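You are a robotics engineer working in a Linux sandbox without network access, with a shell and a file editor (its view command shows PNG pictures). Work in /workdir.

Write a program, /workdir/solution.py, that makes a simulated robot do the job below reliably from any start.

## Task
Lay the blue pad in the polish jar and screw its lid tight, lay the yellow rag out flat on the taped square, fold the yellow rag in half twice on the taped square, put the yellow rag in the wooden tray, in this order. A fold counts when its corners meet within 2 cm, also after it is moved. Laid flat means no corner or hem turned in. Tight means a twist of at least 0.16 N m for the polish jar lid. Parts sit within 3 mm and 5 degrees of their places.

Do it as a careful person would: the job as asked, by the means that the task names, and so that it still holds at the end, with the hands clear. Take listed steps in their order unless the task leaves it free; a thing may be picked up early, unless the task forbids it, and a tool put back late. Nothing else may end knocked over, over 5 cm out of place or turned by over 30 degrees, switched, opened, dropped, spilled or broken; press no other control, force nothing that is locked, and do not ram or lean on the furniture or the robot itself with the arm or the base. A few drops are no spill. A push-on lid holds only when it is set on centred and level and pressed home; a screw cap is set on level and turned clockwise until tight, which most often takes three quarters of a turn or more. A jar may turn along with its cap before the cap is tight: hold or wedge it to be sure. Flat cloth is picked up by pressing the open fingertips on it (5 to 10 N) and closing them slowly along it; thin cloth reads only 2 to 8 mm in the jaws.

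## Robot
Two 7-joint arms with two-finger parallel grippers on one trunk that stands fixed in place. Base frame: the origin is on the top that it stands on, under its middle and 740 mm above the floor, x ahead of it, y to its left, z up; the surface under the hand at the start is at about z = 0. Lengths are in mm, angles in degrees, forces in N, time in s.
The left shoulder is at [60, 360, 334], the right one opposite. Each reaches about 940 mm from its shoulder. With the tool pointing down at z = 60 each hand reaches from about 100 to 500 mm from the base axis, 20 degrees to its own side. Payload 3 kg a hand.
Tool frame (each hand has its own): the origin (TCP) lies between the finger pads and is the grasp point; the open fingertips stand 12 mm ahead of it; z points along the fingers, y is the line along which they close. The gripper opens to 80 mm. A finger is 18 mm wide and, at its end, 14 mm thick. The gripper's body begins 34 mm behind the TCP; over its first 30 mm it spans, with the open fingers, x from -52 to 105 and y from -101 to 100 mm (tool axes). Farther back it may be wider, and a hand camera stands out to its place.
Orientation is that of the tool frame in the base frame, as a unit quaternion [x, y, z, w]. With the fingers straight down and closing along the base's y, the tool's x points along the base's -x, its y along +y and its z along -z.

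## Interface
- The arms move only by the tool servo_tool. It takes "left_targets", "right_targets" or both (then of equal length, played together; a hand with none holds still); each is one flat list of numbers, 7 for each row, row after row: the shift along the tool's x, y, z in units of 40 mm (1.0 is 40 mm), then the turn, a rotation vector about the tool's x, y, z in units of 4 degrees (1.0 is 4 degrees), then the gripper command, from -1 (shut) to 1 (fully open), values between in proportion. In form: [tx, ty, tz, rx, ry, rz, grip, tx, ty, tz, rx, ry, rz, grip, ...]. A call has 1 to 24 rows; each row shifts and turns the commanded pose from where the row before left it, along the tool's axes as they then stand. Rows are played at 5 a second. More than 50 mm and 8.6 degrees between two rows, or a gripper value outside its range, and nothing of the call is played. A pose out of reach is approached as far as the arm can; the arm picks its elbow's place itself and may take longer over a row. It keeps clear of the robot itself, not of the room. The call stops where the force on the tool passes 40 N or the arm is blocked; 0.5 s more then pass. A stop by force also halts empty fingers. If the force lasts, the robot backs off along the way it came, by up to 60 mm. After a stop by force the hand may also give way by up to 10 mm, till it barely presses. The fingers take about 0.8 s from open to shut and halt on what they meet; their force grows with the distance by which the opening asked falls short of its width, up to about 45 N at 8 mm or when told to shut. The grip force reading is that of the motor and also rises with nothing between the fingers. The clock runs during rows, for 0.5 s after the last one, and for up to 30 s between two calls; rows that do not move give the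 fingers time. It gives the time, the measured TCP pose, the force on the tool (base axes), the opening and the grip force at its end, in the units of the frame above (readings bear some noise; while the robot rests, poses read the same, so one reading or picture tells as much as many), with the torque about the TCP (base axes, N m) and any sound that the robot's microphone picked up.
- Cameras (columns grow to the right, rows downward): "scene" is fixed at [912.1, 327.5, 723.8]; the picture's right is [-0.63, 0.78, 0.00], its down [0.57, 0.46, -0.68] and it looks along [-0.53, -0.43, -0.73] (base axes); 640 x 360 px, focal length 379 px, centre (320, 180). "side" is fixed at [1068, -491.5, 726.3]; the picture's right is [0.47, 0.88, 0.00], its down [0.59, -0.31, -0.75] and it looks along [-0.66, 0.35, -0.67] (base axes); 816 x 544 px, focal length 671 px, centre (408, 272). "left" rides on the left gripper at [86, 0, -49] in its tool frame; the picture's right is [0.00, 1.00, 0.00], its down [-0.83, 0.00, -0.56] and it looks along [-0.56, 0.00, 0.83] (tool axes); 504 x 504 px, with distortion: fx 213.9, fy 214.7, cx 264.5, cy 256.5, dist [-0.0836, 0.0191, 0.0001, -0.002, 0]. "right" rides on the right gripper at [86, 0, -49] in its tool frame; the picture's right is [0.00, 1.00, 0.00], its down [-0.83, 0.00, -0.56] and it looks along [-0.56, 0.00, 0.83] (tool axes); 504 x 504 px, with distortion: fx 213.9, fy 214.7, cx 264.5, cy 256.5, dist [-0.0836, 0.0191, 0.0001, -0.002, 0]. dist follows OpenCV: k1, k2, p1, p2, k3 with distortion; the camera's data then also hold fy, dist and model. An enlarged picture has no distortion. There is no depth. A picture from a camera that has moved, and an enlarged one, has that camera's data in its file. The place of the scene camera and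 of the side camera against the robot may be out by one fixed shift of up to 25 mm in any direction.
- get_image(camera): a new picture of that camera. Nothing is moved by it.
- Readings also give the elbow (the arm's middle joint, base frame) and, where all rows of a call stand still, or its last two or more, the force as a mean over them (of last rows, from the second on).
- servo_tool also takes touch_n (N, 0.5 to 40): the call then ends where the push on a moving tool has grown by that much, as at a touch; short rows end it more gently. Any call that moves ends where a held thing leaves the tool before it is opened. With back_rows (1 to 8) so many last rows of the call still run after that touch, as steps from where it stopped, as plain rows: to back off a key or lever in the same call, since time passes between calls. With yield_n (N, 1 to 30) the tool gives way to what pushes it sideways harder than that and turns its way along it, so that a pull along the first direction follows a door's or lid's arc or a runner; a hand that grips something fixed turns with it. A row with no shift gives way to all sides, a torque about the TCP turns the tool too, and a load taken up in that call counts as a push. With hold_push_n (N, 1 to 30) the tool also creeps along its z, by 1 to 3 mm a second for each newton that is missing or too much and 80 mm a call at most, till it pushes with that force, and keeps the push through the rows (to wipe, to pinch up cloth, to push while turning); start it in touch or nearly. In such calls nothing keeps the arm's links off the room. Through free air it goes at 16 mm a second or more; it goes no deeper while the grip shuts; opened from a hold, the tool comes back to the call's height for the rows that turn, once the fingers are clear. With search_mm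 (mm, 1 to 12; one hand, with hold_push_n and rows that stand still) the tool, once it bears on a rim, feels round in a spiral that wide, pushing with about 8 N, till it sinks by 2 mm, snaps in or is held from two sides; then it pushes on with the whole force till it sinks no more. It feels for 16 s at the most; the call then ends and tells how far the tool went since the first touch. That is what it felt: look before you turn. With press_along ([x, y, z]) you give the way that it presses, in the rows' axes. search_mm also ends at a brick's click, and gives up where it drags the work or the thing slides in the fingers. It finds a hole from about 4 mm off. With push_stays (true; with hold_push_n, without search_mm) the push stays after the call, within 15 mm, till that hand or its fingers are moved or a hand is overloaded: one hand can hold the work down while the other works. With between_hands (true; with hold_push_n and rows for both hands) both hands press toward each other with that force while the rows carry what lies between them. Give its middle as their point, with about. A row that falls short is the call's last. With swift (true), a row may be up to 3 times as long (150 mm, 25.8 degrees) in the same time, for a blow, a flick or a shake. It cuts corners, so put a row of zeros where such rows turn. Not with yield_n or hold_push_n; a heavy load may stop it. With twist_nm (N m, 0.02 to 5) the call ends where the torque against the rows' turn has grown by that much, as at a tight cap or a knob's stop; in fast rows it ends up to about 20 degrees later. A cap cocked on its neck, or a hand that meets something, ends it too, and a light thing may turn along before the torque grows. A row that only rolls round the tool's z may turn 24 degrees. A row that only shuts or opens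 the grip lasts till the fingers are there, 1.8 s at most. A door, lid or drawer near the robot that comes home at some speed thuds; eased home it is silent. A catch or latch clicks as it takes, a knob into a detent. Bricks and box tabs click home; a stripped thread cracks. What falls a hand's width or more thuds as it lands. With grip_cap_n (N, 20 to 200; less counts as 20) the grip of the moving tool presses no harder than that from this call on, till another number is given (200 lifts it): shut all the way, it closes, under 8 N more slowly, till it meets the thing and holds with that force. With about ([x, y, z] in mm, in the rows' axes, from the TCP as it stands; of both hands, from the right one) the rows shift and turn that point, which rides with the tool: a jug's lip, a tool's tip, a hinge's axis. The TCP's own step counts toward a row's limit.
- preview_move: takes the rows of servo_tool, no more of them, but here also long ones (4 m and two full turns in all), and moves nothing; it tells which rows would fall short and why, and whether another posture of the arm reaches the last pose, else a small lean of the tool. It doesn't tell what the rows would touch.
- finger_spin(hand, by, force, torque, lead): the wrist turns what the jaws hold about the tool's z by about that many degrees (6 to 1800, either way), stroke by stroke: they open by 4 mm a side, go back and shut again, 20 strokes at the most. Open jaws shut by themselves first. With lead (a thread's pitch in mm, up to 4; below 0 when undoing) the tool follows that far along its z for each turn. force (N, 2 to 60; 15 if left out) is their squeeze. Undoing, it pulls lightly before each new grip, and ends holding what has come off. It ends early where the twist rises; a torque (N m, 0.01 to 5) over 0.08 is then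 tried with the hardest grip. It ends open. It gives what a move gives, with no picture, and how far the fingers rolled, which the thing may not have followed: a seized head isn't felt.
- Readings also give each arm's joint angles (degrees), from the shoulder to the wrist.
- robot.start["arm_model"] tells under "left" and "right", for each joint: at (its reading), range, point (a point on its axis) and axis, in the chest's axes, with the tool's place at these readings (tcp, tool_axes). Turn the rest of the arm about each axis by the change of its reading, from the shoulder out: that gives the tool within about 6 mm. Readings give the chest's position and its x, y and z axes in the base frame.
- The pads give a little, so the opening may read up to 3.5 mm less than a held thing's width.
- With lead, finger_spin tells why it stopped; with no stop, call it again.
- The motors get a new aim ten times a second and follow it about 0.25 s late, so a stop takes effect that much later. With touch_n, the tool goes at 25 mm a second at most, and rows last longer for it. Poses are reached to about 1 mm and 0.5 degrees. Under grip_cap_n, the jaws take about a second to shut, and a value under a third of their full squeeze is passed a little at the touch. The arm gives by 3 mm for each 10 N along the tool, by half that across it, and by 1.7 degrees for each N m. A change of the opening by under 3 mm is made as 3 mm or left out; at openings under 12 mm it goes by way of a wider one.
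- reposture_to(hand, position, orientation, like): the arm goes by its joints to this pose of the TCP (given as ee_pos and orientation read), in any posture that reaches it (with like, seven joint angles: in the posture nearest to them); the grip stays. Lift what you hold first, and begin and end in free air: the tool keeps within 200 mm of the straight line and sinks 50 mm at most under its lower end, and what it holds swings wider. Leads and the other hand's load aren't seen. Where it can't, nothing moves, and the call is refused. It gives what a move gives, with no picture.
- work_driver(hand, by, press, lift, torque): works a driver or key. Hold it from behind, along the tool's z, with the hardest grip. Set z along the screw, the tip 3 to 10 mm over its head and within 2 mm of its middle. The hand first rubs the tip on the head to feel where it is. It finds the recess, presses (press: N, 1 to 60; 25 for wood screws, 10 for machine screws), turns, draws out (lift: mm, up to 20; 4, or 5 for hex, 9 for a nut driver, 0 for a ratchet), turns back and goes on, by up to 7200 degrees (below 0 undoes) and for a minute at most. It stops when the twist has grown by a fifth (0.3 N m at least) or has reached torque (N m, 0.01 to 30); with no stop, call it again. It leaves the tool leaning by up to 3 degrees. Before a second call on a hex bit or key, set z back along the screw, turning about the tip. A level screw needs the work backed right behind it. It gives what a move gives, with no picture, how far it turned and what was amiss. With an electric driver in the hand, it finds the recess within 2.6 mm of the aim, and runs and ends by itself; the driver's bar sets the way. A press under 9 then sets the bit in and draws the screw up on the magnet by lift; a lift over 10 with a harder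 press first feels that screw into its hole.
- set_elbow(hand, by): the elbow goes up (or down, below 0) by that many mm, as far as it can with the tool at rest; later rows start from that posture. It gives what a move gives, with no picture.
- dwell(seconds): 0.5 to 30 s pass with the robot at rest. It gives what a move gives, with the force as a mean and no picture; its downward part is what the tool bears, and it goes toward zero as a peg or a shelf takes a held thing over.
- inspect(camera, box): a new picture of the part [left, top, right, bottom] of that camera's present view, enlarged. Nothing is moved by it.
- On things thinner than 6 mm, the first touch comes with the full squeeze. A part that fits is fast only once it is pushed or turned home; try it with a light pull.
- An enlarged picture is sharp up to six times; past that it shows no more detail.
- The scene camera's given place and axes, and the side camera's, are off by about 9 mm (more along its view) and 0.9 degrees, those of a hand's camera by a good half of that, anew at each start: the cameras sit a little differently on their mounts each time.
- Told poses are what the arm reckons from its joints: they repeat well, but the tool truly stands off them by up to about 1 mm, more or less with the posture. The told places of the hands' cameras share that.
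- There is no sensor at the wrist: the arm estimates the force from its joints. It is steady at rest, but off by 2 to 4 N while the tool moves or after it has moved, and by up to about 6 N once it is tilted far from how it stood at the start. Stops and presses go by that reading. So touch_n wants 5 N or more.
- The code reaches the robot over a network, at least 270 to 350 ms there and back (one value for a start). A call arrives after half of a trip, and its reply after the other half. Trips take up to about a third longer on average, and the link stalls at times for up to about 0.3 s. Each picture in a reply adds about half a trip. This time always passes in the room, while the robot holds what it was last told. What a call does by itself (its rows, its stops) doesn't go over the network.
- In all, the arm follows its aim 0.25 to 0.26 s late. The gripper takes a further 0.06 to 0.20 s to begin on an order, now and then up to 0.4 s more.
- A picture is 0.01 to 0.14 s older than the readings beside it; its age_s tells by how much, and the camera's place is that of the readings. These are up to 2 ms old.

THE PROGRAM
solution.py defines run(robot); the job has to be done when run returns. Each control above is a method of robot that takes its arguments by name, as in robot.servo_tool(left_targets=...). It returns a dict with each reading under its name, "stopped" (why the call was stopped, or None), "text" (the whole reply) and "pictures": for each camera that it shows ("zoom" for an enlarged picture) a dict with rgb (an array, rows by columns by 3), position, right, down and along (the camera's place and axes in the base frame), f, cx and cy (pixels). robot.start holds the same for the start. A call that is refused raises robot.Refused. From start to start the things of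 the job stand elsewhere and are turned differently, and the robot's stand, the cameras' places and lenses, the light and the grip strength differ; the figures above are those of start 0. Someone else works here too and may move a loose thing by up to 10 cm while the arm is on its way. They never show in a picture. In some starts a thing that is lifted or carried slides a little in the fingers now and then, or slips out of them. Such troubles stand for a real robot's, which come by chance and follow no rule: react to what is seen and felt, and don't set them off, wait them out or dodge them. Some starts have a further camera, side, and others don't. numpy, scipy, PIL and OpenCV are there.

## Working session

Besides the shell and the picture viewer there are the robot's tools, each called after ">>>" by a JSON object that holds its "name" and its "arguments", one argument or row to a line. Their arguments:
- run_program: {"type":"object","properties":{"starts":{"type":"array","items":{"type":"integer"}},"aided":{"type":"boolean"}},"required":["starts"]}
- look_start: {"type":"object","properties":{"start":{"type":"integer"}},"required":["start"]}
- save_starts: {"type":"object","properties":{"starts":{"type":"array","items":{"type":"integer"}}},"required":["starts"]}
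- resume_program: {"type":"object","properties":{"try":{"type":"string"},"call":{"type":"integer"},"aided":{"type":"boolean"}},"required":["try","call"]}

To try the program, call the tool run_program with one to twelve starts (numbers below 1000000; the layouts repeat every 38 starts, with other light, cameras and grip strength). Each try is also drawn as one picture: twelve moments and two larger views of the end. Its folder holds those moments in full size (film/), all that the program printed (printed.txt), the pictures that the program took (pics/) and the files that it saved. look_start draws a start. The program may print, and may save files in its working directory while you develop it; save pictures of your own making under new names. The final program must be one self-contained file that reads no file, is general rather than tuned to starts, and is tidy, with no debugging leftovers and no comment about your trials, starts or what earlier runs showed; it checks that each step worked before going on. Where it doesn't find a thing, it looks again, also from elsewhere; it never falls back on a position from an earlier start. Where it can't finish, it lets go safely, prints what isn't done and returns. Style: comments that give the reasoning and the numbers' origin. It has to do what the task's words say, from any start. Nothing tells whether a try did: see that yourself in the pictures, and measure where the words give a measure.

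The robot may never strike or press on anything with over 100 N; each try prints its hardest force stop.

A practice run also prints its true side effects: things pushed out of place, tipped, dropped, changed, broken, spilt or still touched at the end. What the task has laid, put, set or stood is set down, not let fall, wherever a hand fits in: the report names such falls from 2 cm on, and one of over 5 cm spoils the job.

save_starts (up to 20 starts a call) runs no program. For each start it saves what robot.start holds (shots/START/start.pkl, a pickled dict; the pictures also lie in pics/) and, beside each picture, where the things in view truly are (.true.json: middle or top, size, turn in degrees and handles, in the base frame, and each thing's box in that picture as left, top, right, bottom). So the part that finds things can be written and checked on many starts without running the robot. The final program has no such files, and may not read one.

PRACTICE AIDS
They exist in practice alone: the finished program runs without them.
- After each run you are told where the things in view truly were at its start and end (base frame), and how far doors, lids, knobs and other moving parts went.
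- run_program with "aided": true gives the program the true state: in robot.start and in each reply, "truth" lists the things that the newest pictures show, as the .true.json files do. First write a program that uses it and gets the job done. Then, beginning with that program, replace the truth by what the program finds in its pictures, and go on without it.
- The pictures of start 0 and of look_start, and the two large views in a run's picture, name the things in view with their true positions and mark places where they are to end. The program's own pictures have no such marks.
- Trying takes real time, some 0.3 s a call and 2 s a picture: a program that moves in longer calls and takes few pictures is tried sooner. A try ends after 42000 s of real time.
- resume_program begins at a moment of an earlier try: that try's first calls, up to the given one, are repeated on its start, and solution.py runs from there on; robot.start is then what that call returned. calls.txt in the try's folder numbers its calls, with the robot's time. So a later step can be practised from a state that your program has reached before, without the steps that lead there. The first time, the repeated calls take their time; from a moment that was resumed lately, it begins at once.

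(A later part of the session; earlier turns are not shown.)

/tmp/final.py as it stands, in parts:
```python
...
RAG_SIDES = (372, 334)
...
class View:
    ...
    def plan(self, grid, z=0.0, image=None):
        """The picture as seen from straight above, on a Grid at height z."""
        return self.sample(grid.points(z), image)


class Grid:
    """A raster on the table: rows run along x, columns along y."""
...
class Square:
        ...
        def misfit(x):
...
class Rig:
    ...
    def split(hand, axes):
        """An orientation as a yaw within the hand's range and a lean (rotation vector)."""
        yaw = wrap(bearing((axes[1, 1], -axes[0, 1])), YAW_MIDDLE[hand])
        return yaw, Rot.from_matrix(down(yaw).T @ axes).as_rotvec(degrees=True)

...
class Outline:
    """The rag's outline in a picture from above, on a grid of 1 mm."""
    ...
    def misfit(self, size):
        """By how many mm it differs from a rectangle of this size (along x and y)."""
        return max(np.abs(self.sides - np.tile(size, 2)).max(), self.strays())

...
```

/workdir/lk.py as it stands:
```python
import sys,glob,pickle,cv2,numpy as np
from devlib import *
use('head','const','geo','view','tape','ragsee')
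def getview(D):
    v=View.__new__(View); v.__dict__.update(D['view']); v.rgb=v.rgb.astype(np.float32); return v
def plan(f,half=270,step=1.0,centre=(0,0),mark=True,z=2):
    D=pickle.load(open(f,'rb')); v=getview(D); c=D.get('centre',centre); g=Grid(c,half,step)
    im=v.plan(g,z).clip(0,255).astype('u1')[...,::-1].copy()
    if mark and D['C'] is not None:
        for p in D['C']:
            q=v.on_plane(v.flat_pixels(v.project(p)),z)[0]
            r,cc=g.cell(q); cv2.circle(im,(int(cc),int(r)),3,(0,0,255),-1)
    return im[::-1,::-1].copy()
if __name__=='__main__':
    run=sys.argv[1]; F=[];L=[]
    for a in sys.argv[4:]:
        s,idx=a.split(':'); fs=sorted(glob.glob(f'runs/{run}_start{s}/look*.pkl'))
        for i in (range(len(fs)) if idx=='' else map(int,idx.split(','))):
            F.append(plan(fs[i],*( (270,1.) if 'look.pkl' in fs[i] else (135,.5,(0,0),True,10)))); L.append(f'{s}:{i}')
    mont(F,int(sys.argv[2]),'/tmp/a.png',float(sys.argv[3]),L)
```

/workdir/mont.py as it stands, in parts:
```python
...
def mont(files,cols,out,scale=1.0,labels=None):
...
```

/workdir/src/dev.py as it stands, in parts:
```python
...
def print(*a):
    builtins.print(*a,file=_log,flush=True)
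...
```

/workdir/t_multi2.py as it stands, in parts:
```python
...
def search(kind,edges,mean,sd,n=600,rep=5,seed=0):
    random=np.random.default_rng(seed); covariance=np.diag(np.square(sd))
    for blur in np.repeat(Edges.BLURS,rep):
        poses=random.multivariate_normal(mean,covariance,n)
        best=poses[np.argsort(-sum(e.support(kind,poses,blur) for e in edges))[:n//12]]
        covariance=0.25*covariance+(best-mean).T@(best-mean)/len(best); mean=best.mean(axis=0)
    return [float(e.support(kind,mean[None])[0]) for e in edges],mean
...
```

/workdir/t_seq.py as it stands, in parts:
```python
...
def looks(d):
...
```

View /tmp/a.png

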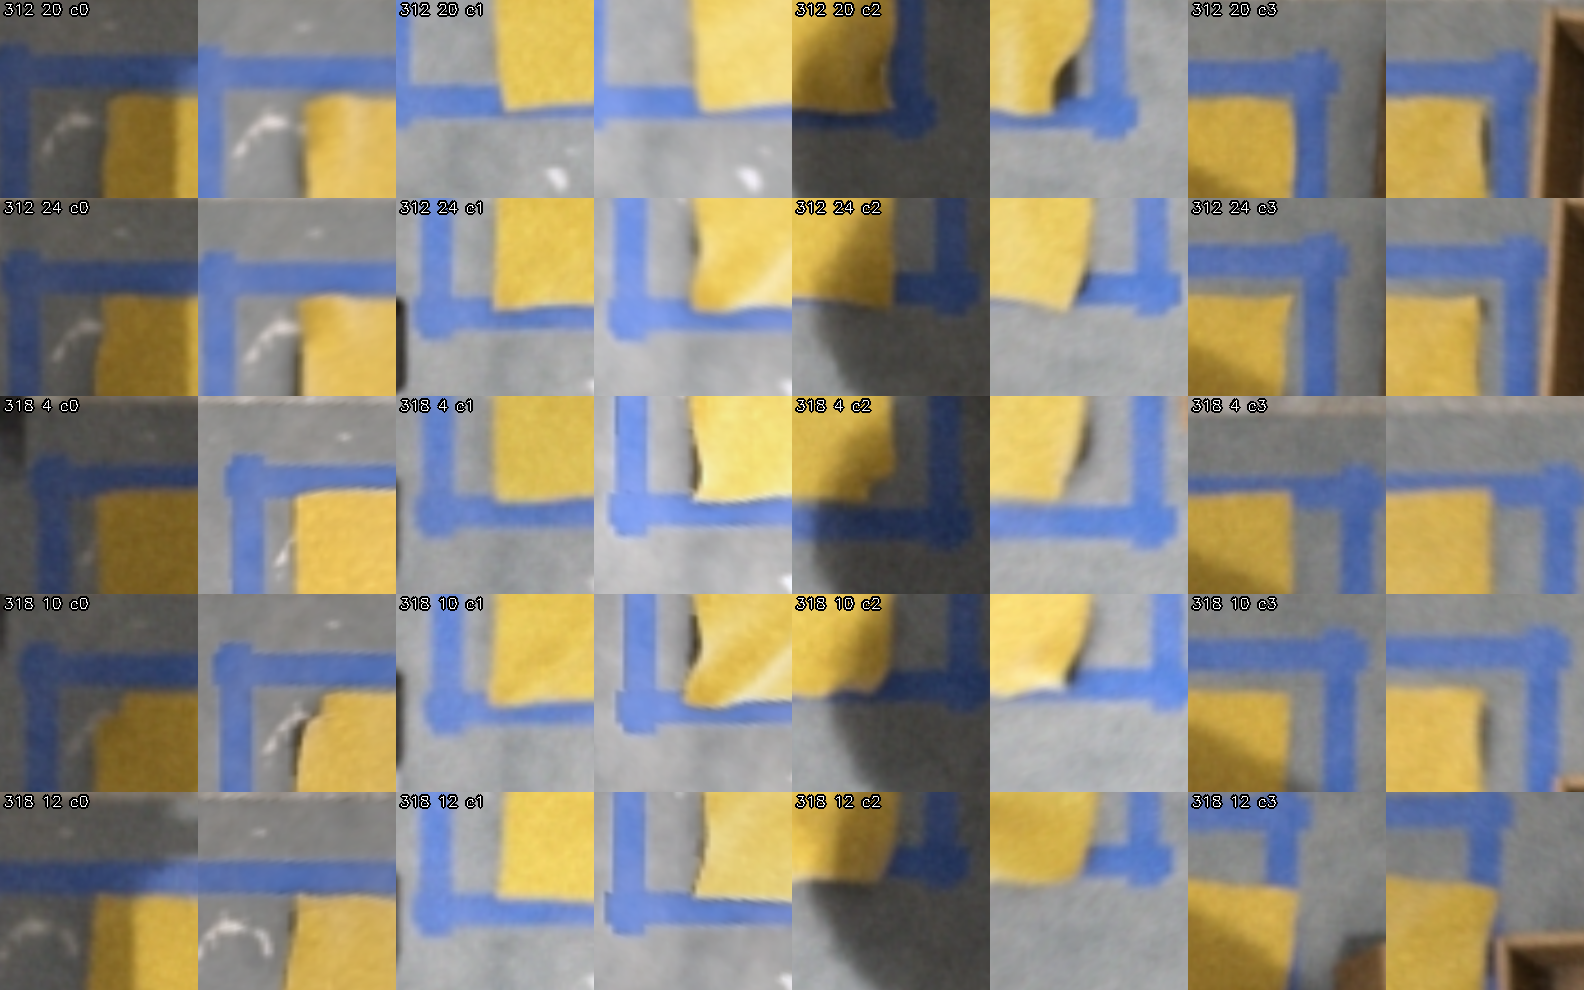

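```bash
cd /workdir; cat src/m26.py src/m27.py | cut -c1-220; for r in 050 051 052 053; do ls -d runs/${r}_* 2>/dev/null | wc -l; done; cat lg.sh; grep -h "SEEN\|gaps\|STEP\|taut\|pinch" runs/053_start237/log.txt | head -70 | cut -c1-150
```

```text
STARTS=[0,1,2,3,4,5,6,7,8,9,11,12]
def main(robot):
    k=STARTS.index(start_no())
    VAR.update(zr=(28,45,60)[k%3],slack=(2,6)[k//6],w1=(56,52)[k%2],inset=(9,7)[k//2%2],pull=(32,36)[k//3%2],ins=(28,33)[k//4%2],zt=80)
    print('VAR',*['%s=%s'%x for x in VAR.items()])
    g=Rig(robot); e=Eyes(g); r=Rag(g,e)
    r.spread(r.look(10)); o=r.look()
    for i in range(2):
        err=np.abs(o.sides-[376,332,376,332])
        if err.max()<8 and max(o.bulge(j) for j in range(4))<10: break
        if err[3]<12 and o.area>105e3: print('smooth'); r.smooth(o)
        else: print('again'); r.spread(o)
        o=r.look()
    if o.area<112e3: return
    r.fold_first(o); o=r.look(4)
    if o.area>68e3 and 'mock' not in os.getcwd(): return
    r.fold_second(o); r.put_away()
STARTS=[0,1,2,4,6,7,8,9,13,16,26,32]
def main(robot):
    k=STARTS.index(start_no())
    VAR.update(squeeze=(27,24)[k%2],off=(0,0,2)[k%3],push=(20,28)[k//2%2])
    print('VAR',*['%s=%s'%x for x in VAR.items()])
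    g=Rig(robot); e=Eyes(g); p=Polish(g,e)
    g.move(right=(np.array([-30.,-200,300]),down(60)))
    p.overlook(*p.LOOKOUTS[0])
    if 'mock' in os.getcwd(): p.places={JAR:[at((0,300),63)],PAD:[at((80,300),28)],LID:[at((160,300),26)]}; p.board=np.random.rand(99,2)*99; p.inset=np.ones(99)
    print('spots',{k.name:lst(v[:3]) for k,v in p.places.items()})
    def find(kind):
        t=p.examine(kind,p.places[kind][0])
        tt=true_things(p,e.reply).get(kind.name)
        if 'mock' not in os.getcwd() and (tt is None or length(t.top-t.axis*kind.height/2-tt[0])>4):
            p.overlook(*p.LOOKOUTS[0]); t=p.examine(kind,p.places[kind][0]); tt=true_things(p,e.reply).get(kind.name)
            assert length(t.top-t.axis*kind.height/2-tt[0])<5
        return t
    jar=find(JAR)
    if jar.tilt>5: jar=p.stand_jar(jar)
    p.lay_pad(find(PAD),jar)
    jar=p.put_lid(find(LID),jar)
    for i in range(2):
        if i: p.regrip(jar); state(p,'regrip',False)
        g.roll('left',305,13,hold_push_n=VAR['push'],twist_nm=0.45); state(p,'stroke')
    p.regrip(jar)
    for nm in (0.5,0.12,0.16,0.2,0.25,0.3,0.4):
        g.sync(['left']); g.roll('left',36,4,hold_push_n=VAR['push'],twist_nm=nm); state(p,'twist %.2f'%nm,nm in (0.5,0.4))
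    p.release(66); g.move(left=(at(jar.top,140),),step=20); state(p,'clear')
    p.examine(LID,jar.top+4*UP)
    g.move(left=(None,down(0))); g.roll('left',20,4)
    for nm in (0.08,0.12,0.16): g.roll('left',36,4,twist_nm=nm); state(p,'air %.2f'%nm,False)
12
12
12
12
#!/bin/bash
# lg.sh run pattern
for s in ${S:-0 6 1 7 2 8 3 10 4 13 5 14}; do echo "== $s"; grep -E "$2|^Trace|Error" runs/$1_start$s/log.txt | cut -c1-${W:-130} | sed 's/, /,/g'; done
SEEN t195 [221,160,250,109] s54 A34.1 | C [[98,-27],[65,54],[15,98],[-147,-85]] top 62 0.29
  STEP open_up stalls 0 ext 150
   pinch z12.8 w3.2 w2.0
  taut 310 F0 w2.8 2.0 > 2.8 2.0
SEEN t244 [361,322,376,334] s10 A121.5 | F [356,332,377,334] z[1,1,3,1] mid[0,15] top 15 0.97
  STEP open_up stalls 0 ext 207
   pinch z12.8 w1.6 w2.6
  taut 365 F0 w0.0 2.6 LOST
SEEN t291 [482,3,504,43] s142 A54.3 | C [[233,10],[22,-45],[-266,94],[25,39]] top 20 0.45
  STEP open_up stalls 0 ext 266
   pinch z12.8 w1.8 w2.6
  taut 389 F3 w1.8 2.6 > 1.8 2.4
SEEN t328 [384,380,234,284] s12 A98.1 | C [[19,-175],[166,16],[-151,197],[-68,-106]] top 27 0.77
  STEP open_up stalls 1 ext 240
   pinch z12.8 w2.6 w1.6
  taut 362 F3 w2.8 1.6 > 2.6 1.6
SEEN t368 [301,369,304,369] s6 A112.0 | F [373,272,374,282] z[2,3,13,6] mid[6,8] top 18 0.90
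  STEP open_up stalls 1 ext 194
   pinch z12.8 w2.4 w0.0
   pinch z12.1 w0.0
   pinch z11.4 w3.2
  taut 240 F0 w2.4 3.2 LOST
SEEN t440 [465,6,493,42] s118 A47.9 | C [[-269,109],[-47,39],[212,24],[-12,-14]] top 25 0.40
  STEP open_up stalls 1 ext 277
   pinch z12.8 w2.2 w3.6
  taut 385 F5 w2.0 3.2 > 1.8 3.0
SEEN t486 [2,355,237,497] s45 A50.1 | C [[-142,206],[-28,-83],[-21,-228],[-190,-115]] top 80 0.39
  STEP open_up stalls 2 ext 281
   pinch z12.8 w2.4 w1.6
  taut 327 F3 w2.6 1.6 > 2.4 1.6
SEEN t530 [235,303,110,245] s61 A55.3 | C [[-116,121],[37,-5],[-61,-152],[16,-81]] top 46 0.43
  STEP open_up stalls 3 ext 234
   pinch z12.8 w2.4 w3.0
  taut 344 F4 w2.4 3.2 > 2.4 3.2
SEEN t576 [90,286,260,434] s59 A48.4 | C [[-126,166],[-118,-126],[70,-217],[-158,-177]] top 26 0.40
  STEP open_up stalls 3 ext 216
   pinch z13.0 w4.0
SEEN t618 [468,85,433,20] s142 A57.3 | C [[-356,118],[-113,-47],[133,16],[-67,-91]] top 39 0.47
  STEP open_up stalls 0 ext 330
   pinch z13.0 w3.2
SEEN t661 [415,47,360,121] s45 A38.6 | C [[-43,-67],[3,-28],[-316,151],[-57,23]] top 24 0.32
  STEP open_up stalls 0 ext 324
   pinch z12.8 w12.6 w0.0
   pinch z13.7 w2.0
  taut 390 F4 w12.0 2.0 > 12.4 2.2
SEEN t721 [49,360,233,452] s42 A47.7 | C [[98,-223],[-52,-157],[-82,188],[-63,-90]] top 25 0.40
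  STEP open_up stalls 0 ext 226
   pinch z12.8 w0.0 w3.0
   pinch z12.1 w0.0
   pinch z11.4 w1.8
  taut 360 F3 w2.0 2.8 > 1.8 2.8
SEEN t784 [69,310,210,430] s50 A40.3 | C [[79,-223],[-95,-137],[-136,152],[-104,-131]] top 56 0.33
  STEP open_up stalls 0 ext 225
   pinch z13.0 w3.2
SEEN t817 [427,37,441,62] s54 A36.3 | C [[118,-109],[33,-18],[-255,118],[-98,4]] top 54 0.31
  STEP open_up stalls 0 ext 290
   pinch z13.6 w2.2 w0.0
   pinch z12.1 w4.4
  taut 369 F4 w2.2 4.4 > 2.2 4.4
SEEN t883 [253,410,13,320] s24 A51.4 | C [[-156,-269],[-116,-169],[-106,168],[51,13]] top 47 0.43
  STEP open_up stalls 0 ext 240
   pinch z12.8 w2.0 w1.8
  taut 251 F2 w2.0 1.8 > 2.0 1.8
SEEN t924 [273,268,383,224] s27 A78.3 | C [[183,-147],[132,9],[-66,86],[-189,-114]] top 38 0.63
  STEP open_up stalls 0 ext 197
   pinch z12.8 w1.8 w2.4
  taut 362 F3 w1.8 2.4 > 1.8 2.4
SEEN t963 [339,365,331,374] s7 A124.2 | F [328,373,324,374] z[1,7,1,1] mid[0,3] top 11 0.99
  STEP open_up stalls 0 ext 193
   pinch z12.8 w0.0 w2.4
```

```bash
cd /workdir; python t_seq.py 8 .46 055:313 >/dev/null; python - <<'E'
import glob,re,numpy as np
# corner heights of flat states by the number of spreadings so far
from collections import defaultdict
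S=defaultdict(list)
for d in sorted(glob.glob('/workdir/runs/04[7-9]_start*')+glob.glob('/workdir/runs/05[0-3]_start*')):
    try: T=open(d+'/log.txt').read().split('\n')
    except: continue
    n=0
    for l in T:
        if 'taut' in l: n+=1
        m=re.search(r'\| F \[(.*?)\] z\[(.*?)\].* top (\d+)',l)
        if m: S[min(n,9)].append([int(x) for x in m.group(2).split(',')]+[int(m.group(3))])
for n in sorted(S):
    a=np.array(S[n]); print(n,len(a),'mean',a.mean(0).round(1),'share z>8',(a>8).mean(0).round(2),'any corner>8',(a[:,:4].max(1)>8).mean().round(2))
E
```

```text
1 76 mean [ 1.   1.1 17.9  2.4 20.7] share z>8 [0.   0.   0.7  0.03 0.91] any corner>8 0.72
2 56 mean [ 1.6  2.6  2.9  3.  10.6] share z>8 [0.02 0.07 0.07 0.02 0.48] any corner>8 0.16
3 39 mean [ 2.4  1.8  3.   3.  10.6] share z>8 [0.03 0.05 0.05 0.03 0.38] any corner>8 0.13
4 20 mean [ 1.9  2.9  4.6  4.6 12.4] share z>8 [0.   0.1  0.1  0.15 0.45] any corner>8 0.3
5 18 mean [ 2.6  1.4  2.8  3.2 10.4] share z>8 [0.06 0.   0.   0.06 0.33] any corner>8 0.06
6 12 mean [ 5.9  3.3  4.2  4.5 13.6] share z>8 [0.25 0.08 0.08 0.25 0.75] any corner>8 0.25
7 11 mean [ 4.9  3.9  7.7  4.1 15.5] share z>8 [0.18 0.18 0.36 0.27 0.91] any corner>8 0.55
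8 11 mean [ 3.7  5.3  7.7  4.4 14.3] share z>8 [0.18 0.36 0.45 0.18 0.91] any corner>8 0.73
9 29 mean [ 4.   5.3  5.8  3.5 16. ] share z>8 [0.1  0.21 0.31 0.14 0.9 ] any corner>8 0.52
```

View /tmp/a.png

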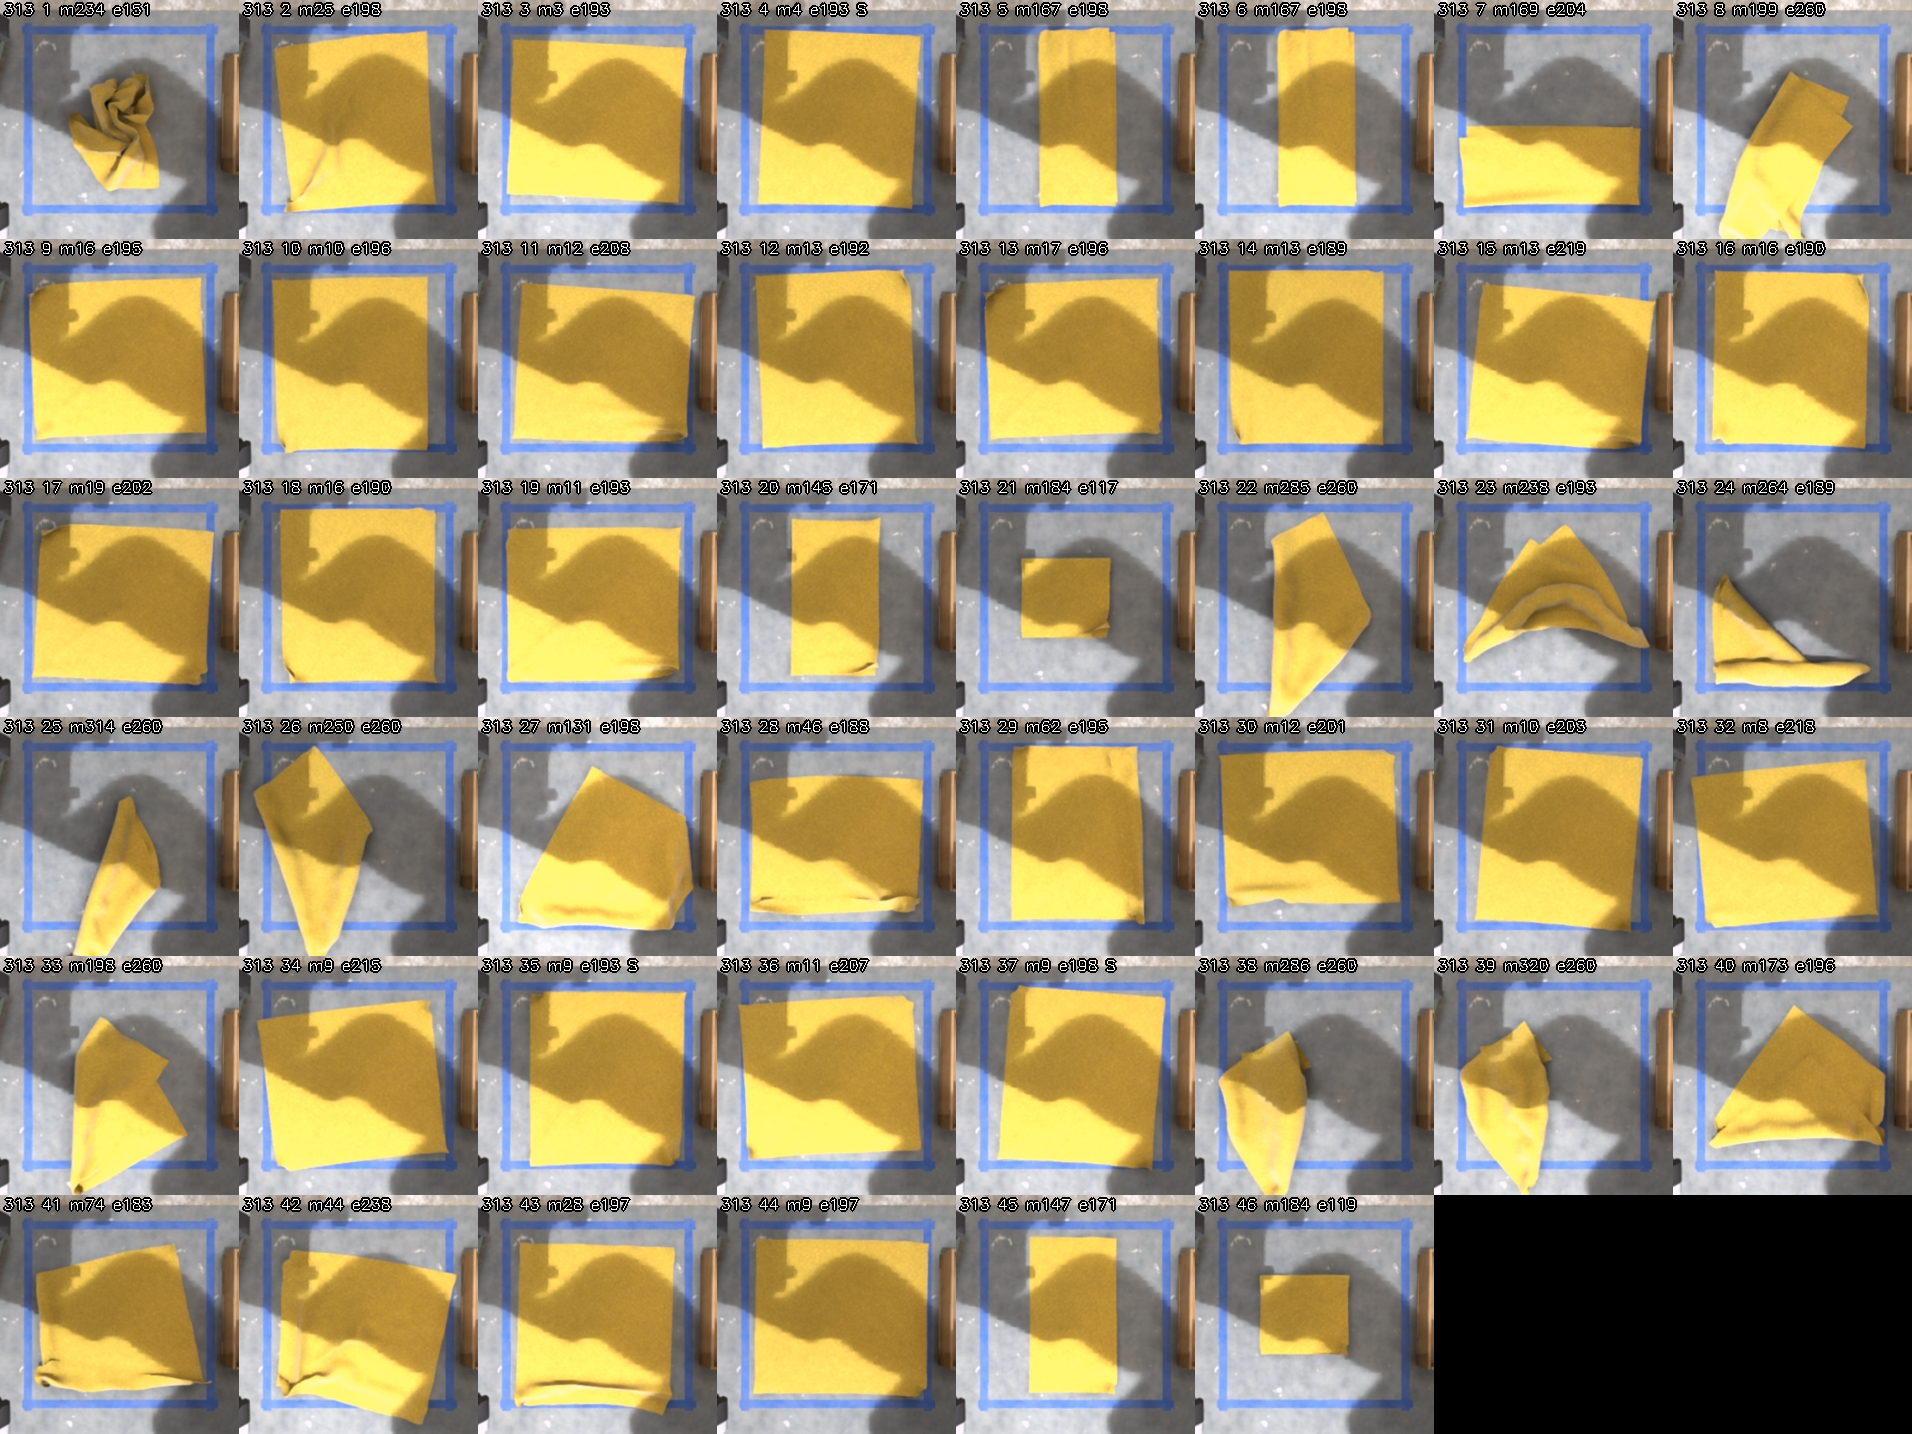

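```bash
cd /workdir; grep -l "def smooth" -r runs/*/solution.py old | sed 's/_start.*//' | sort -u | tr '\n' ' '; f=$(grep -l "def smooth" -r runs/*/solution.py | tail -1); echo $f; grep -A22 "def smooth" $f; r=$(echo $f | sed 's/_start.*//'); grep -h -B1 -A3 "^smooth" ${r}_start*/log.txt | cut -c1-150 | head -50; cat mock.py | head -70
```

```text
old/src36/rag.py runs/035 runs/036 runs/036_start9/solution.py
    def smooth(self, outline):
        """Presses on the two near corners and draws them to their places."""
        def leg(corners, z, **options):
            return dict({hand: (at(xy + [19, -22 * side], z), down(0, 22), 0)
                         for hand, side, xy in zip(HANDS, (1, -1), corners)}, **options)

        now = outline.corners[1:3]
        goal = np.array([[-self.length / 2, side * (self.width / 2 + 3)] for side in (1, -1)])
        self.rig.follow([leg(now, 110), leg(now, 60), leg(now, 26, step=15), leg(now, 19, step=4),
                         leg(now, 14.5, step=1.5), leg(goal, 14.5, step=5, rest=1), leg(goal, 22, step=4),
                         leg(goal, 110)])

    def fold_first(self, outline):
        rig = self.rig
        grips = {hand: (xy, bearing(inward), VAR["w1"])
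                 for hand, (xy, inward) in zip(HANDS, (outline.middle(1, 14), outline.middle(3, 14)))}
        if not self.pick(grips, 11.6):
            return self.let_go()
        half = length(grips["left"][0] - grips["right"][0]) / 2
        hang = self.width / 2 + 2

        def leg(y, z, **options):
            return dict(left=(np.array([-half, y, z]), down(0)), right=(np.array([half, y, z]), down(180)), **options)
"""Smoke test: kinematics only, pictures drawn from a fixed plan view."""
import sys,os,pickle,copy,json,numpy as np,cv2
from scipy.spatial.transform import Rotation as Rot
class Refused(Exception): pass
class Mock:
    Refused=Refused
    def __init__(s,n):
        s.start=pickle.load(open(f'/workdir/shots/{n}/start.pkl','rb')); s.t=0; s.calls=0
        s.truth=json.load(open(f'/workdir/shots/{n}/pics/000_scene.true.json'))['things']; s.start['truth']=s.truth
        for t in s.truth:
            if t['name']=='yellow rag': t['lies_open']=1; t['own_corners']=[[660,-200,1],[660,-195,1],[300,-195,1],[300,-200,1]]
        s.p={h:np.array(s.start[h+'_ee_pos'],float) for h in('left','right')}
        s.R={h:Rot.from_quat(s.start[h+'_orientation']).as_matrix() for h in s.p}; s.w={h:80 for h in s.p}
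        M=np.full((1200,1600,3),120,np.uint8); s.M=M
        def box(x0,x1,y0,y1,c): M[x0:x1,y0+800:y1+800]=c
        box(275,685,-349,69,(40,90,200)); box(295,665,-329,49,(120,120,120)); box(313,647,-323,43,(220,200,60))
        for h in s.p: s.start['pictures'][h]=s.pic(h)
    def pic(s,h):
        R=s.R[h]; P=dict(position=s.p[h]+R@[86,0,-49],right=R@[0,1,0],down=R@[-.829,0,-.559],along=R@[-.559,0,.829],f=214.,cx=252.,cy=252.)
        v,u=np.indices((504,504)); d=((u-252)/214)[...,None]*P['right']+((v-252)/214)[...,None]*P['down']+P['along']
        k=-P['position'][2]/np.minimum(d[...,2],-1e-3); X=P['position']+d*k[...,None]
        P['rgb']=cv2.remap(s.M,(X[...,1]+800).astype('f4'),X[...,0].astype('f4'),cv2.INTER_LINEAR,borderValue=(100,100,100)); return P
    def rep(s,**k):
        s.calls+=1; r=dict(time=s.t,stopped=None,text='',truth=s.truth,pictures={},**k)
        for h in s.p: r.update({h+'_ee_pos':s.p[h].round(1).tolist(),h+'_orientation':Rot.from_matrix(s.R[h]).as_quat().tolist(),h+'_width':max(s.w[h],3),h+'_force':[0,0,0],h+'_moment':[0,0,0],h+'_finger_force':1.,h+'_joint angles':[0]*7})
        return r
    def servo_tool(s,left_targets=None,right_targets=None,**o):
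        for h,T in(('left',left_targets),('right',right_targets)):
            if T is None: continue
            T=np.array(T).reshape(-1,7); assert 1<=len(T)<=24; n=len(T)
            for r in T:
                m=3 if o.get('swift') else 1; roll=np.linalg.norm(r[3:5])<1e-6
                assert np.linalg.norm(r[:3])*40<=50*m and np.linalg.norm(r[3:6])*4<=(24 if roll else 8.6*m),r
                s.p[h]=s.p[h]+s.R[h]@r[:3]*40; s.R[h]=s.R[h]@Rot.from_rotvec(r[3:6]*4,degrees=True).as_matrix(); s.w[h]=(r[6]+1)*40
        s.t+=n/5+.8; return s.rep()
    def get_image(s,camera):
        r=s.rep(); r['pictures']={camera:s.pic(camera if camera in s.p else 'right')}; return r
    def inspect(s,camera,box):
        r=s.rep(); r['pictures']={'zoom':s.pic(camera if camera in s.p else 'right')}; return r
    def reposture_to(s,hand,position,orientation,like=None):
        s.p[hand]=np.array(position,float); s.R[hand]=Rot.from_quat(orientation).as_matrix(); return s.rep()
    def dwell(s,seconds): return s.rep()
    def preview_move(s,**k): return s.rep()
if __name__=='__main__':
    n=int(sys.argv[1]) if len(sys.argv)>1 else 0
    d=f'/tmp/mock_start{n}'; os.makedirs(d,exist_ok=True); os.chdir(d); open('log.txt','w')
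    G={}; exec(compile(open('/workdir/solution.py').read(),'solution.py','exec'),G); m=Mock(n); G['run'](m); print('mock ok',m.calls,'calls',round(m.t),'s')
```

```bash
cd /workdir; cat > t_c1.py <<'E'
from t_seq import *
F=[];L=[]
for s in range(300,323):
    d='runs/%s_start%d'%('054' if s<312 else '055',s); n=0
    for kind,v,f in looks(d):
        if kind=='top': n+=1
        if n==2:
            g=Grid((0,0),240); o=Outline(v,Grid((0,0),300),2)
            F.append(v.plan(g,2).clip(0,255).astype('u1')[::-1,::-1,::-1].copy())
            L.append('%d m%d e%d'%(s,min(o.misfit(np.array(s)) for s in (RAG_SIDES,RAG_SIDES[::-1])),np.abs(o.corners).max())); break
mont(F,6,'/tmp/a.png',.62,L)
E
python t_c1.py; sed -n 1,400p runs/055_start313/calls.txt | awk '$2>380 && $2<480' | tr '\n' ';'
```

```text
172 380.3 s servo_tool;173 381.3 s servo_tool;174 382.9 s servo_tool;175 384.4 s servo_tool;176 385.5 s servo_tool;177 386.5 s servo_tool;178 387.5 s servo_tool;179 389.1 s servo_tool;180 390.1 s servo_tool;181 393.8 s servo_tool;182 397.9 s reposture_to;183 398.2 s get_image;184 402.9 s servo_tool;185 406.2 s servo_tool;186 407.4 s servo_tool;187 418.2 s servo_tool;188 419.8 s servo_tool;189 424.2 s servo_tool;190 426.6 s servo_tool;191 432.2 s servo_tool;192 434.8 s servo_tool;193 437.3 s servo_tool;194 440.7 s servo_tool;195 442.4 s reposture_to;196 444.6 s reposture_to;197 444.9 s get_image;198 447.8 s servo_tool;199 448.9 s servo_tool;200 459.1 s servo_tool;201 460.7 s servo_tool;202 461.7 s servo_tool;203 471.5 s servo_tool;204 473.1 s servo_tool;205 474.1 s servo_tool;206 475.1 s servo_tool;
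```

View /tmp/a.png

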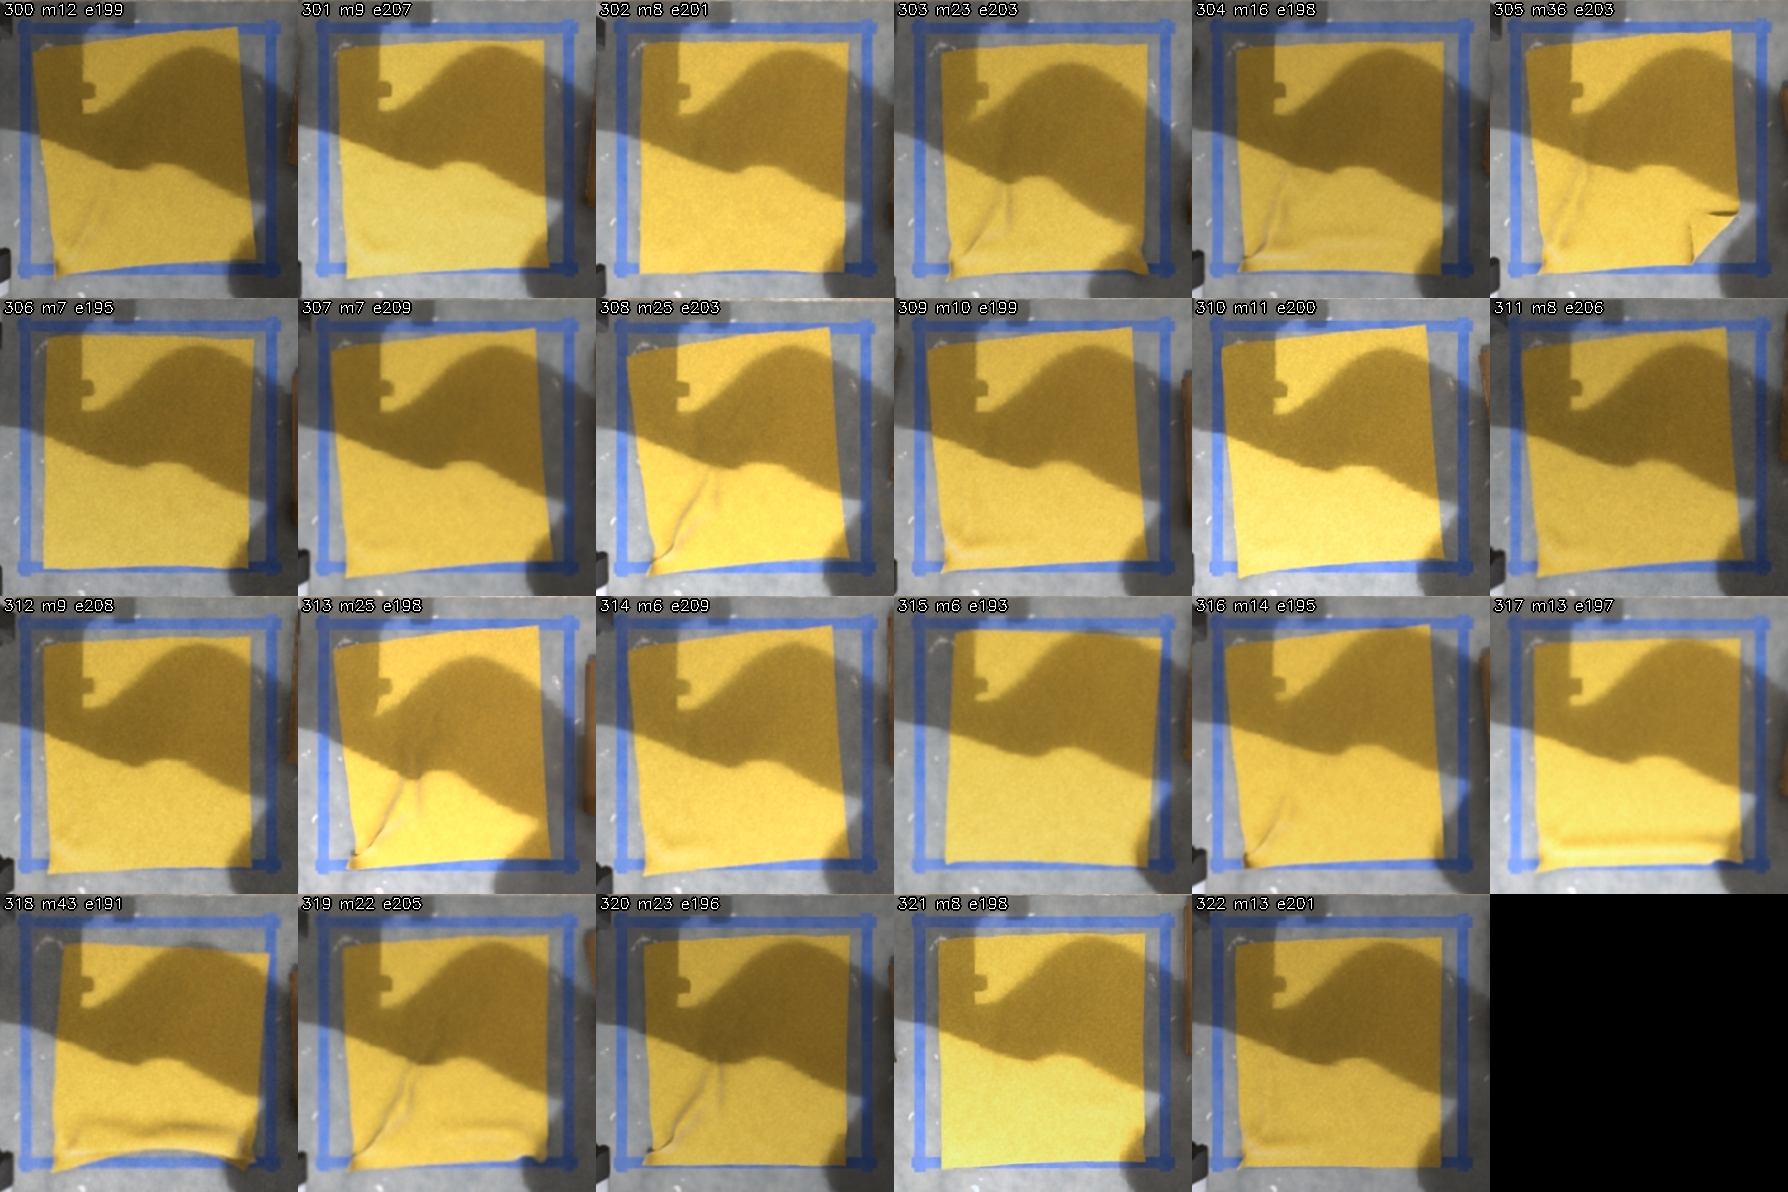

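```bash
cd /workdir; for f in runs/03[56]_start*/log.txt; do echo $f; grep -i -B1 -A2 "smooth" $f | cut -c1-170; done | head -90; sed -n 160,181p runs/055_start313/calls.txt | tr '\n' ';'
```

```text
runs/035_start0/log.txt
  true [[169,-169,1],[157,164,1],[-189,152,29],[-190,-160,6]] sides[347,313,359,333] top 29 open 0.93
smooth
    cut 61 stopped in row 24 (right hand): the force on the tool passed its limit at 40 N (the readings are from after th
SEEN t65 [[158,160],[-196,162],[-202,-159],[167,-170]] sides [354,321,369,330] bulge [4,5,3,8] A119.7
  true [[169,-169,1],[158,164,1],[-200,164,4],[-205,-163,1]] sides[358,327,374,333] top 14 open 0.97
smooth
SEEN t78 [[158,161],[-192,165],[-197,-161],[167,-170]] sides [350,326,364,331] bulge [4,2,3,8] A119.7
  true [[170,-169,1],[158,163,1],[-197,167,3],[-201,-164,1]] sides[355,331,371,332] top 15 open 0.96
runs/035_start1/log.txt
  true [[182,-168,1],[171,165,1],[-196,156,1],[-183,-161,1]] sides[367,317,365,333] top 19 open 0.96
smooth
SEEN t68 [[173,155],[-187,169],[-198,-157],[172,-170]] sides [360,326,370,325] bulge [6,2,6,5] A122.6
  true [[174,-172,1],[172,160,1],[-192,172,1],[-203,-159,1]] sides[364,331,377,332] top 7 open 0.99
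smooth
    cut 75 stopped in row 24 (right hand): the force on the tool passed its limit at 40 N (the readings are from after th
SEEN t79 [[173,155],[-187,169],[-200,-156],[171,-171]] sides [360,325,371,326] bulge [6,3,6,4] A122.5
runs/035_start11/log.txt
runs/035_start12/log.txt
  true [[165,-177,1],[172,155,1],[-195,170,9],[-194,-154,1]] sides[367,324,360,332] top 19 open 0.97
smooth
    cut 75 stopped in row 24 (left hand): the force on the tool passed its limit at 40 N (the readings are from after the
SEEN t79 [[170,152],[-191,172],[-205,-156],[162,-175]] sides [362,328,367,327] bulge [6,5,3,6] A122.1
  true [[165,-177,1],[172,155,1],[-196,174,1],[-208,-159,1]] sides[368,333,373,332] top 8 open 0.99
smooth
    cut 85 stopped in row 24 (right hand): the force on the tool passed its limit at 40 N (the readings are from after th
SEEN t89 [[171,150],[-189,171],[-205,-155],[162,-175]] sides [361,326,368,325] bulge [7,4,5,6] A122.1
runs/035_start2/log.txt
  true [[187,-162,1],[170,169,1],[-196,159,1],[-186,-167,1]] sides[366,326,373,331] top 11 open 0.98
smooth
    cut 60 stopped in row 24 (right hand): the force on the tool passed its limit at 40 N (the readings are from after th
SEEN t64 [[168,169],[-193,150],[-182,-166],[184,-158]] sides [361,316,366,327] bulge [12,3,2,6] A121.5
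  true [[187,-162,1],[170,169,1],[-194,163,1],[-188,-167,1]] sides[364,330,375,331] top 9 open 0.99
smooth
    cut 71 stopped in row 24 (right hand): the force on the tool passed its limit at 40 N (the readings are from after th
SEEN t74 [[168,170],[-193,151],[-182,-168],[184,-158]] sides [361,319,366,328] bulge [12,3,2,6] A122.0
runs/035_start3/log.txt
  true [[175,-157,1],[155,176,1],[-179,155,36],[-186,-153,4]] sides[336,310,361,334] top 36 open 0.93
smooth
    cut 71 stopped in row 24 (right hand): the force on the tool passed its limit at 40 N (the readings are from after th
SEEN t74 [[154,174],[-201,159],[-195,-153],[174,-153]] sides [355,312,369,328] bulge [6,5,3,7] A119.0
  true [[175,-157,1],[155,176,1],[-187,162,30],[-202,-156,1]] sides[344,320,377,334] top 30 open 0.97
smooth
    cut 81 stopped in row 24 (right hand): the force on the tool passed its limit at 40 N (the readings are from after th
SEEN t85 [[156,173],[-180,178],[-199,-152],[172,-155]] sides [336,331,371,328] bulge [8,16,5,7] A120.1
runs/035_start4/log.txt
  true [[179,-159,1],[164,173,1],[-195,162,27],[-186,-154,1]] sides[360,317,365,332] top 27 open 0.95
smooth
SEEN t74 [[161,165],[-204,161],[-198,-160],[173,-162]] sides [365,321,371,327] bulge [8,7,7,6] A123.3
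  true [[175,-164,1],[164,168,1],[-205,169,5],[-201,-161,1]] sides[369,330,376,332] top 6 open 1.00
smooth
    cut 80 stopped in row 24 (right hand): the force on the tool passed its limit at 40 N (the readings are from after th
SEEN t84 [[162,165],[-204,169],[-201,-160],[173,-163]] sides [366,329,374,328] bulge [5,8,6,5] A123.4
runs/035_start5/log.txt
  true [[185,-167,1],[186,163,1],[-186,175,1],[-192,-158,1]] sides[372,333,377,330] top 5 open 0.99
smooth
    cut 67 stopped in row 24 (right hand): the force on the tool passed its limit at 40 N (the readings are from after th
SEEN t71 [[185,158],[-182,171],[-190,-155],[181,-168]] sides [367,326,371,326] bulge [8,2,3,4] A123.9
  true [[184,-167,1],[186,163,1],[-185,175,1],[-193,-157,1]] sides[371,332,377,330] top 5 open 0.99
smooth
    cut 78 stopped in row 24 (right hand): the force on the tool passed its limit at 40 N (the readings are from after th
SEEN t81 [[185,158],[-184,170],[-189,-157],[181,-168]] sides [369,327,370,326] bulge [8,3,3,5] A124.1
runs/035_start6/log.txt
  true [[163,-179,1],[159,154,1],[-178,156,29],[-200,-152,1]] sides[338,310,364,333] top 29 open 0.92
smooth
    cut 74 stopped in row 24 (right hand): the force on the tool passed its limit at 40 N (the readings are from after th
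SEEN t77 [[160,150],[-194,156],[-208,-161],[161,-178]] sides [354,317,369,328] bulge [6,9,4,6] A119.1
  true [[163,-179,1],[159,154,1],[-192,157,19],[-211,-164,1]] sides[351,322,374,333] top 19 open 0.95
smooth
    cut 83 stopped in row 24 (right hand): the force on the tool passed its limit at 40 N (the readings are from after th
SEEN t87 [[160,150],[-203,162],[-208,-163],[160,-178]] sides [363,325,368,328] bulge [5,8,2,7] A121.4
runs/035_start7/log.txt
runs/035_start8/log.txt
  true [[185,-162,1],[167,170,1],[-176,167,28],[-191,-156,1]] sides[344,325,376,332] top 28 open 0.94
smooth
SEEN t68 [[166,166],[-184,163],[-186,-167],[182,-160]] sides [350,330,368,326] bulge [4,4,3,7] A121.4
  true [[185,-162,1],[167,169,1],[-185,165,7],[-192,-169,1]] sides[352,334,377,331] top 15 open 0.98
smooth
SEEN t80 [[167,165],[-192,168],[-188,-168],[182,-161]] sides [359,336,370,326] bulge [4,2,3,6] A123.1
  true [[185,-162,1],[167,169,1],[-196,167,2],[-192,-170,1]] sides[363,337,377,331] top 8 open 0.98
runs/035_start9/log.txt
  true [[171,-163,1],[156,170,2],[-183,157,29],[-189,-158,1]] sides[340,316,360,333] top 29 open 0.92
smooth
    cut 73 stopped in row 24 (right hand): the force on the tool passed its limit at 40 N (the readings are from after th
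SEEN t77 [[158,166],[-180,175],[-204,-152],[169,-161]] sides [338,328,373,327] bulge [6,14,4,7] A120.0
  true [[170,-162,1],[159,168,2],[-192,173,23],[-207,-155,1]] sides[352,329,377,330] top 23 open 0.96
smooth
    cut 83 stopped in row 24 (right hand): the force on the tool passed its limit at 40 N (the readings are from after th
SEEN t87 [[158,166],[-177,178],[-204,-153],[169,-161]] sides [335,332,373,327] bulge [7,17,4,7] A120.5
runs/036_start0/log.txt
160 360.5 s servo_tool;161 364.1 s servo_tool;162 366.7 s reposture_to;163 367.0 s get_image;164 370.2 s servo_tool;165 371.7 s servo_tool;166 372.7 s servo_tool;167 373.8 s servo_tool;168 375.3 s servo_tool;169 376.9 s servo_tool;170 378.3 s servo_tool;171 379.3 s servo_tool;172 380.3 s servo_tool;173 381.3 s servo_tool;174 382.9 s servo_tool;175 384.4 s servo_tool;176 385.5 s servo_tool;177 386.5 s servo_tool;178 387.5 s servo_tool;179 389.1 s servo_tool;180 390.1 s servo_tool;181 393.8 s servo_tool;
```

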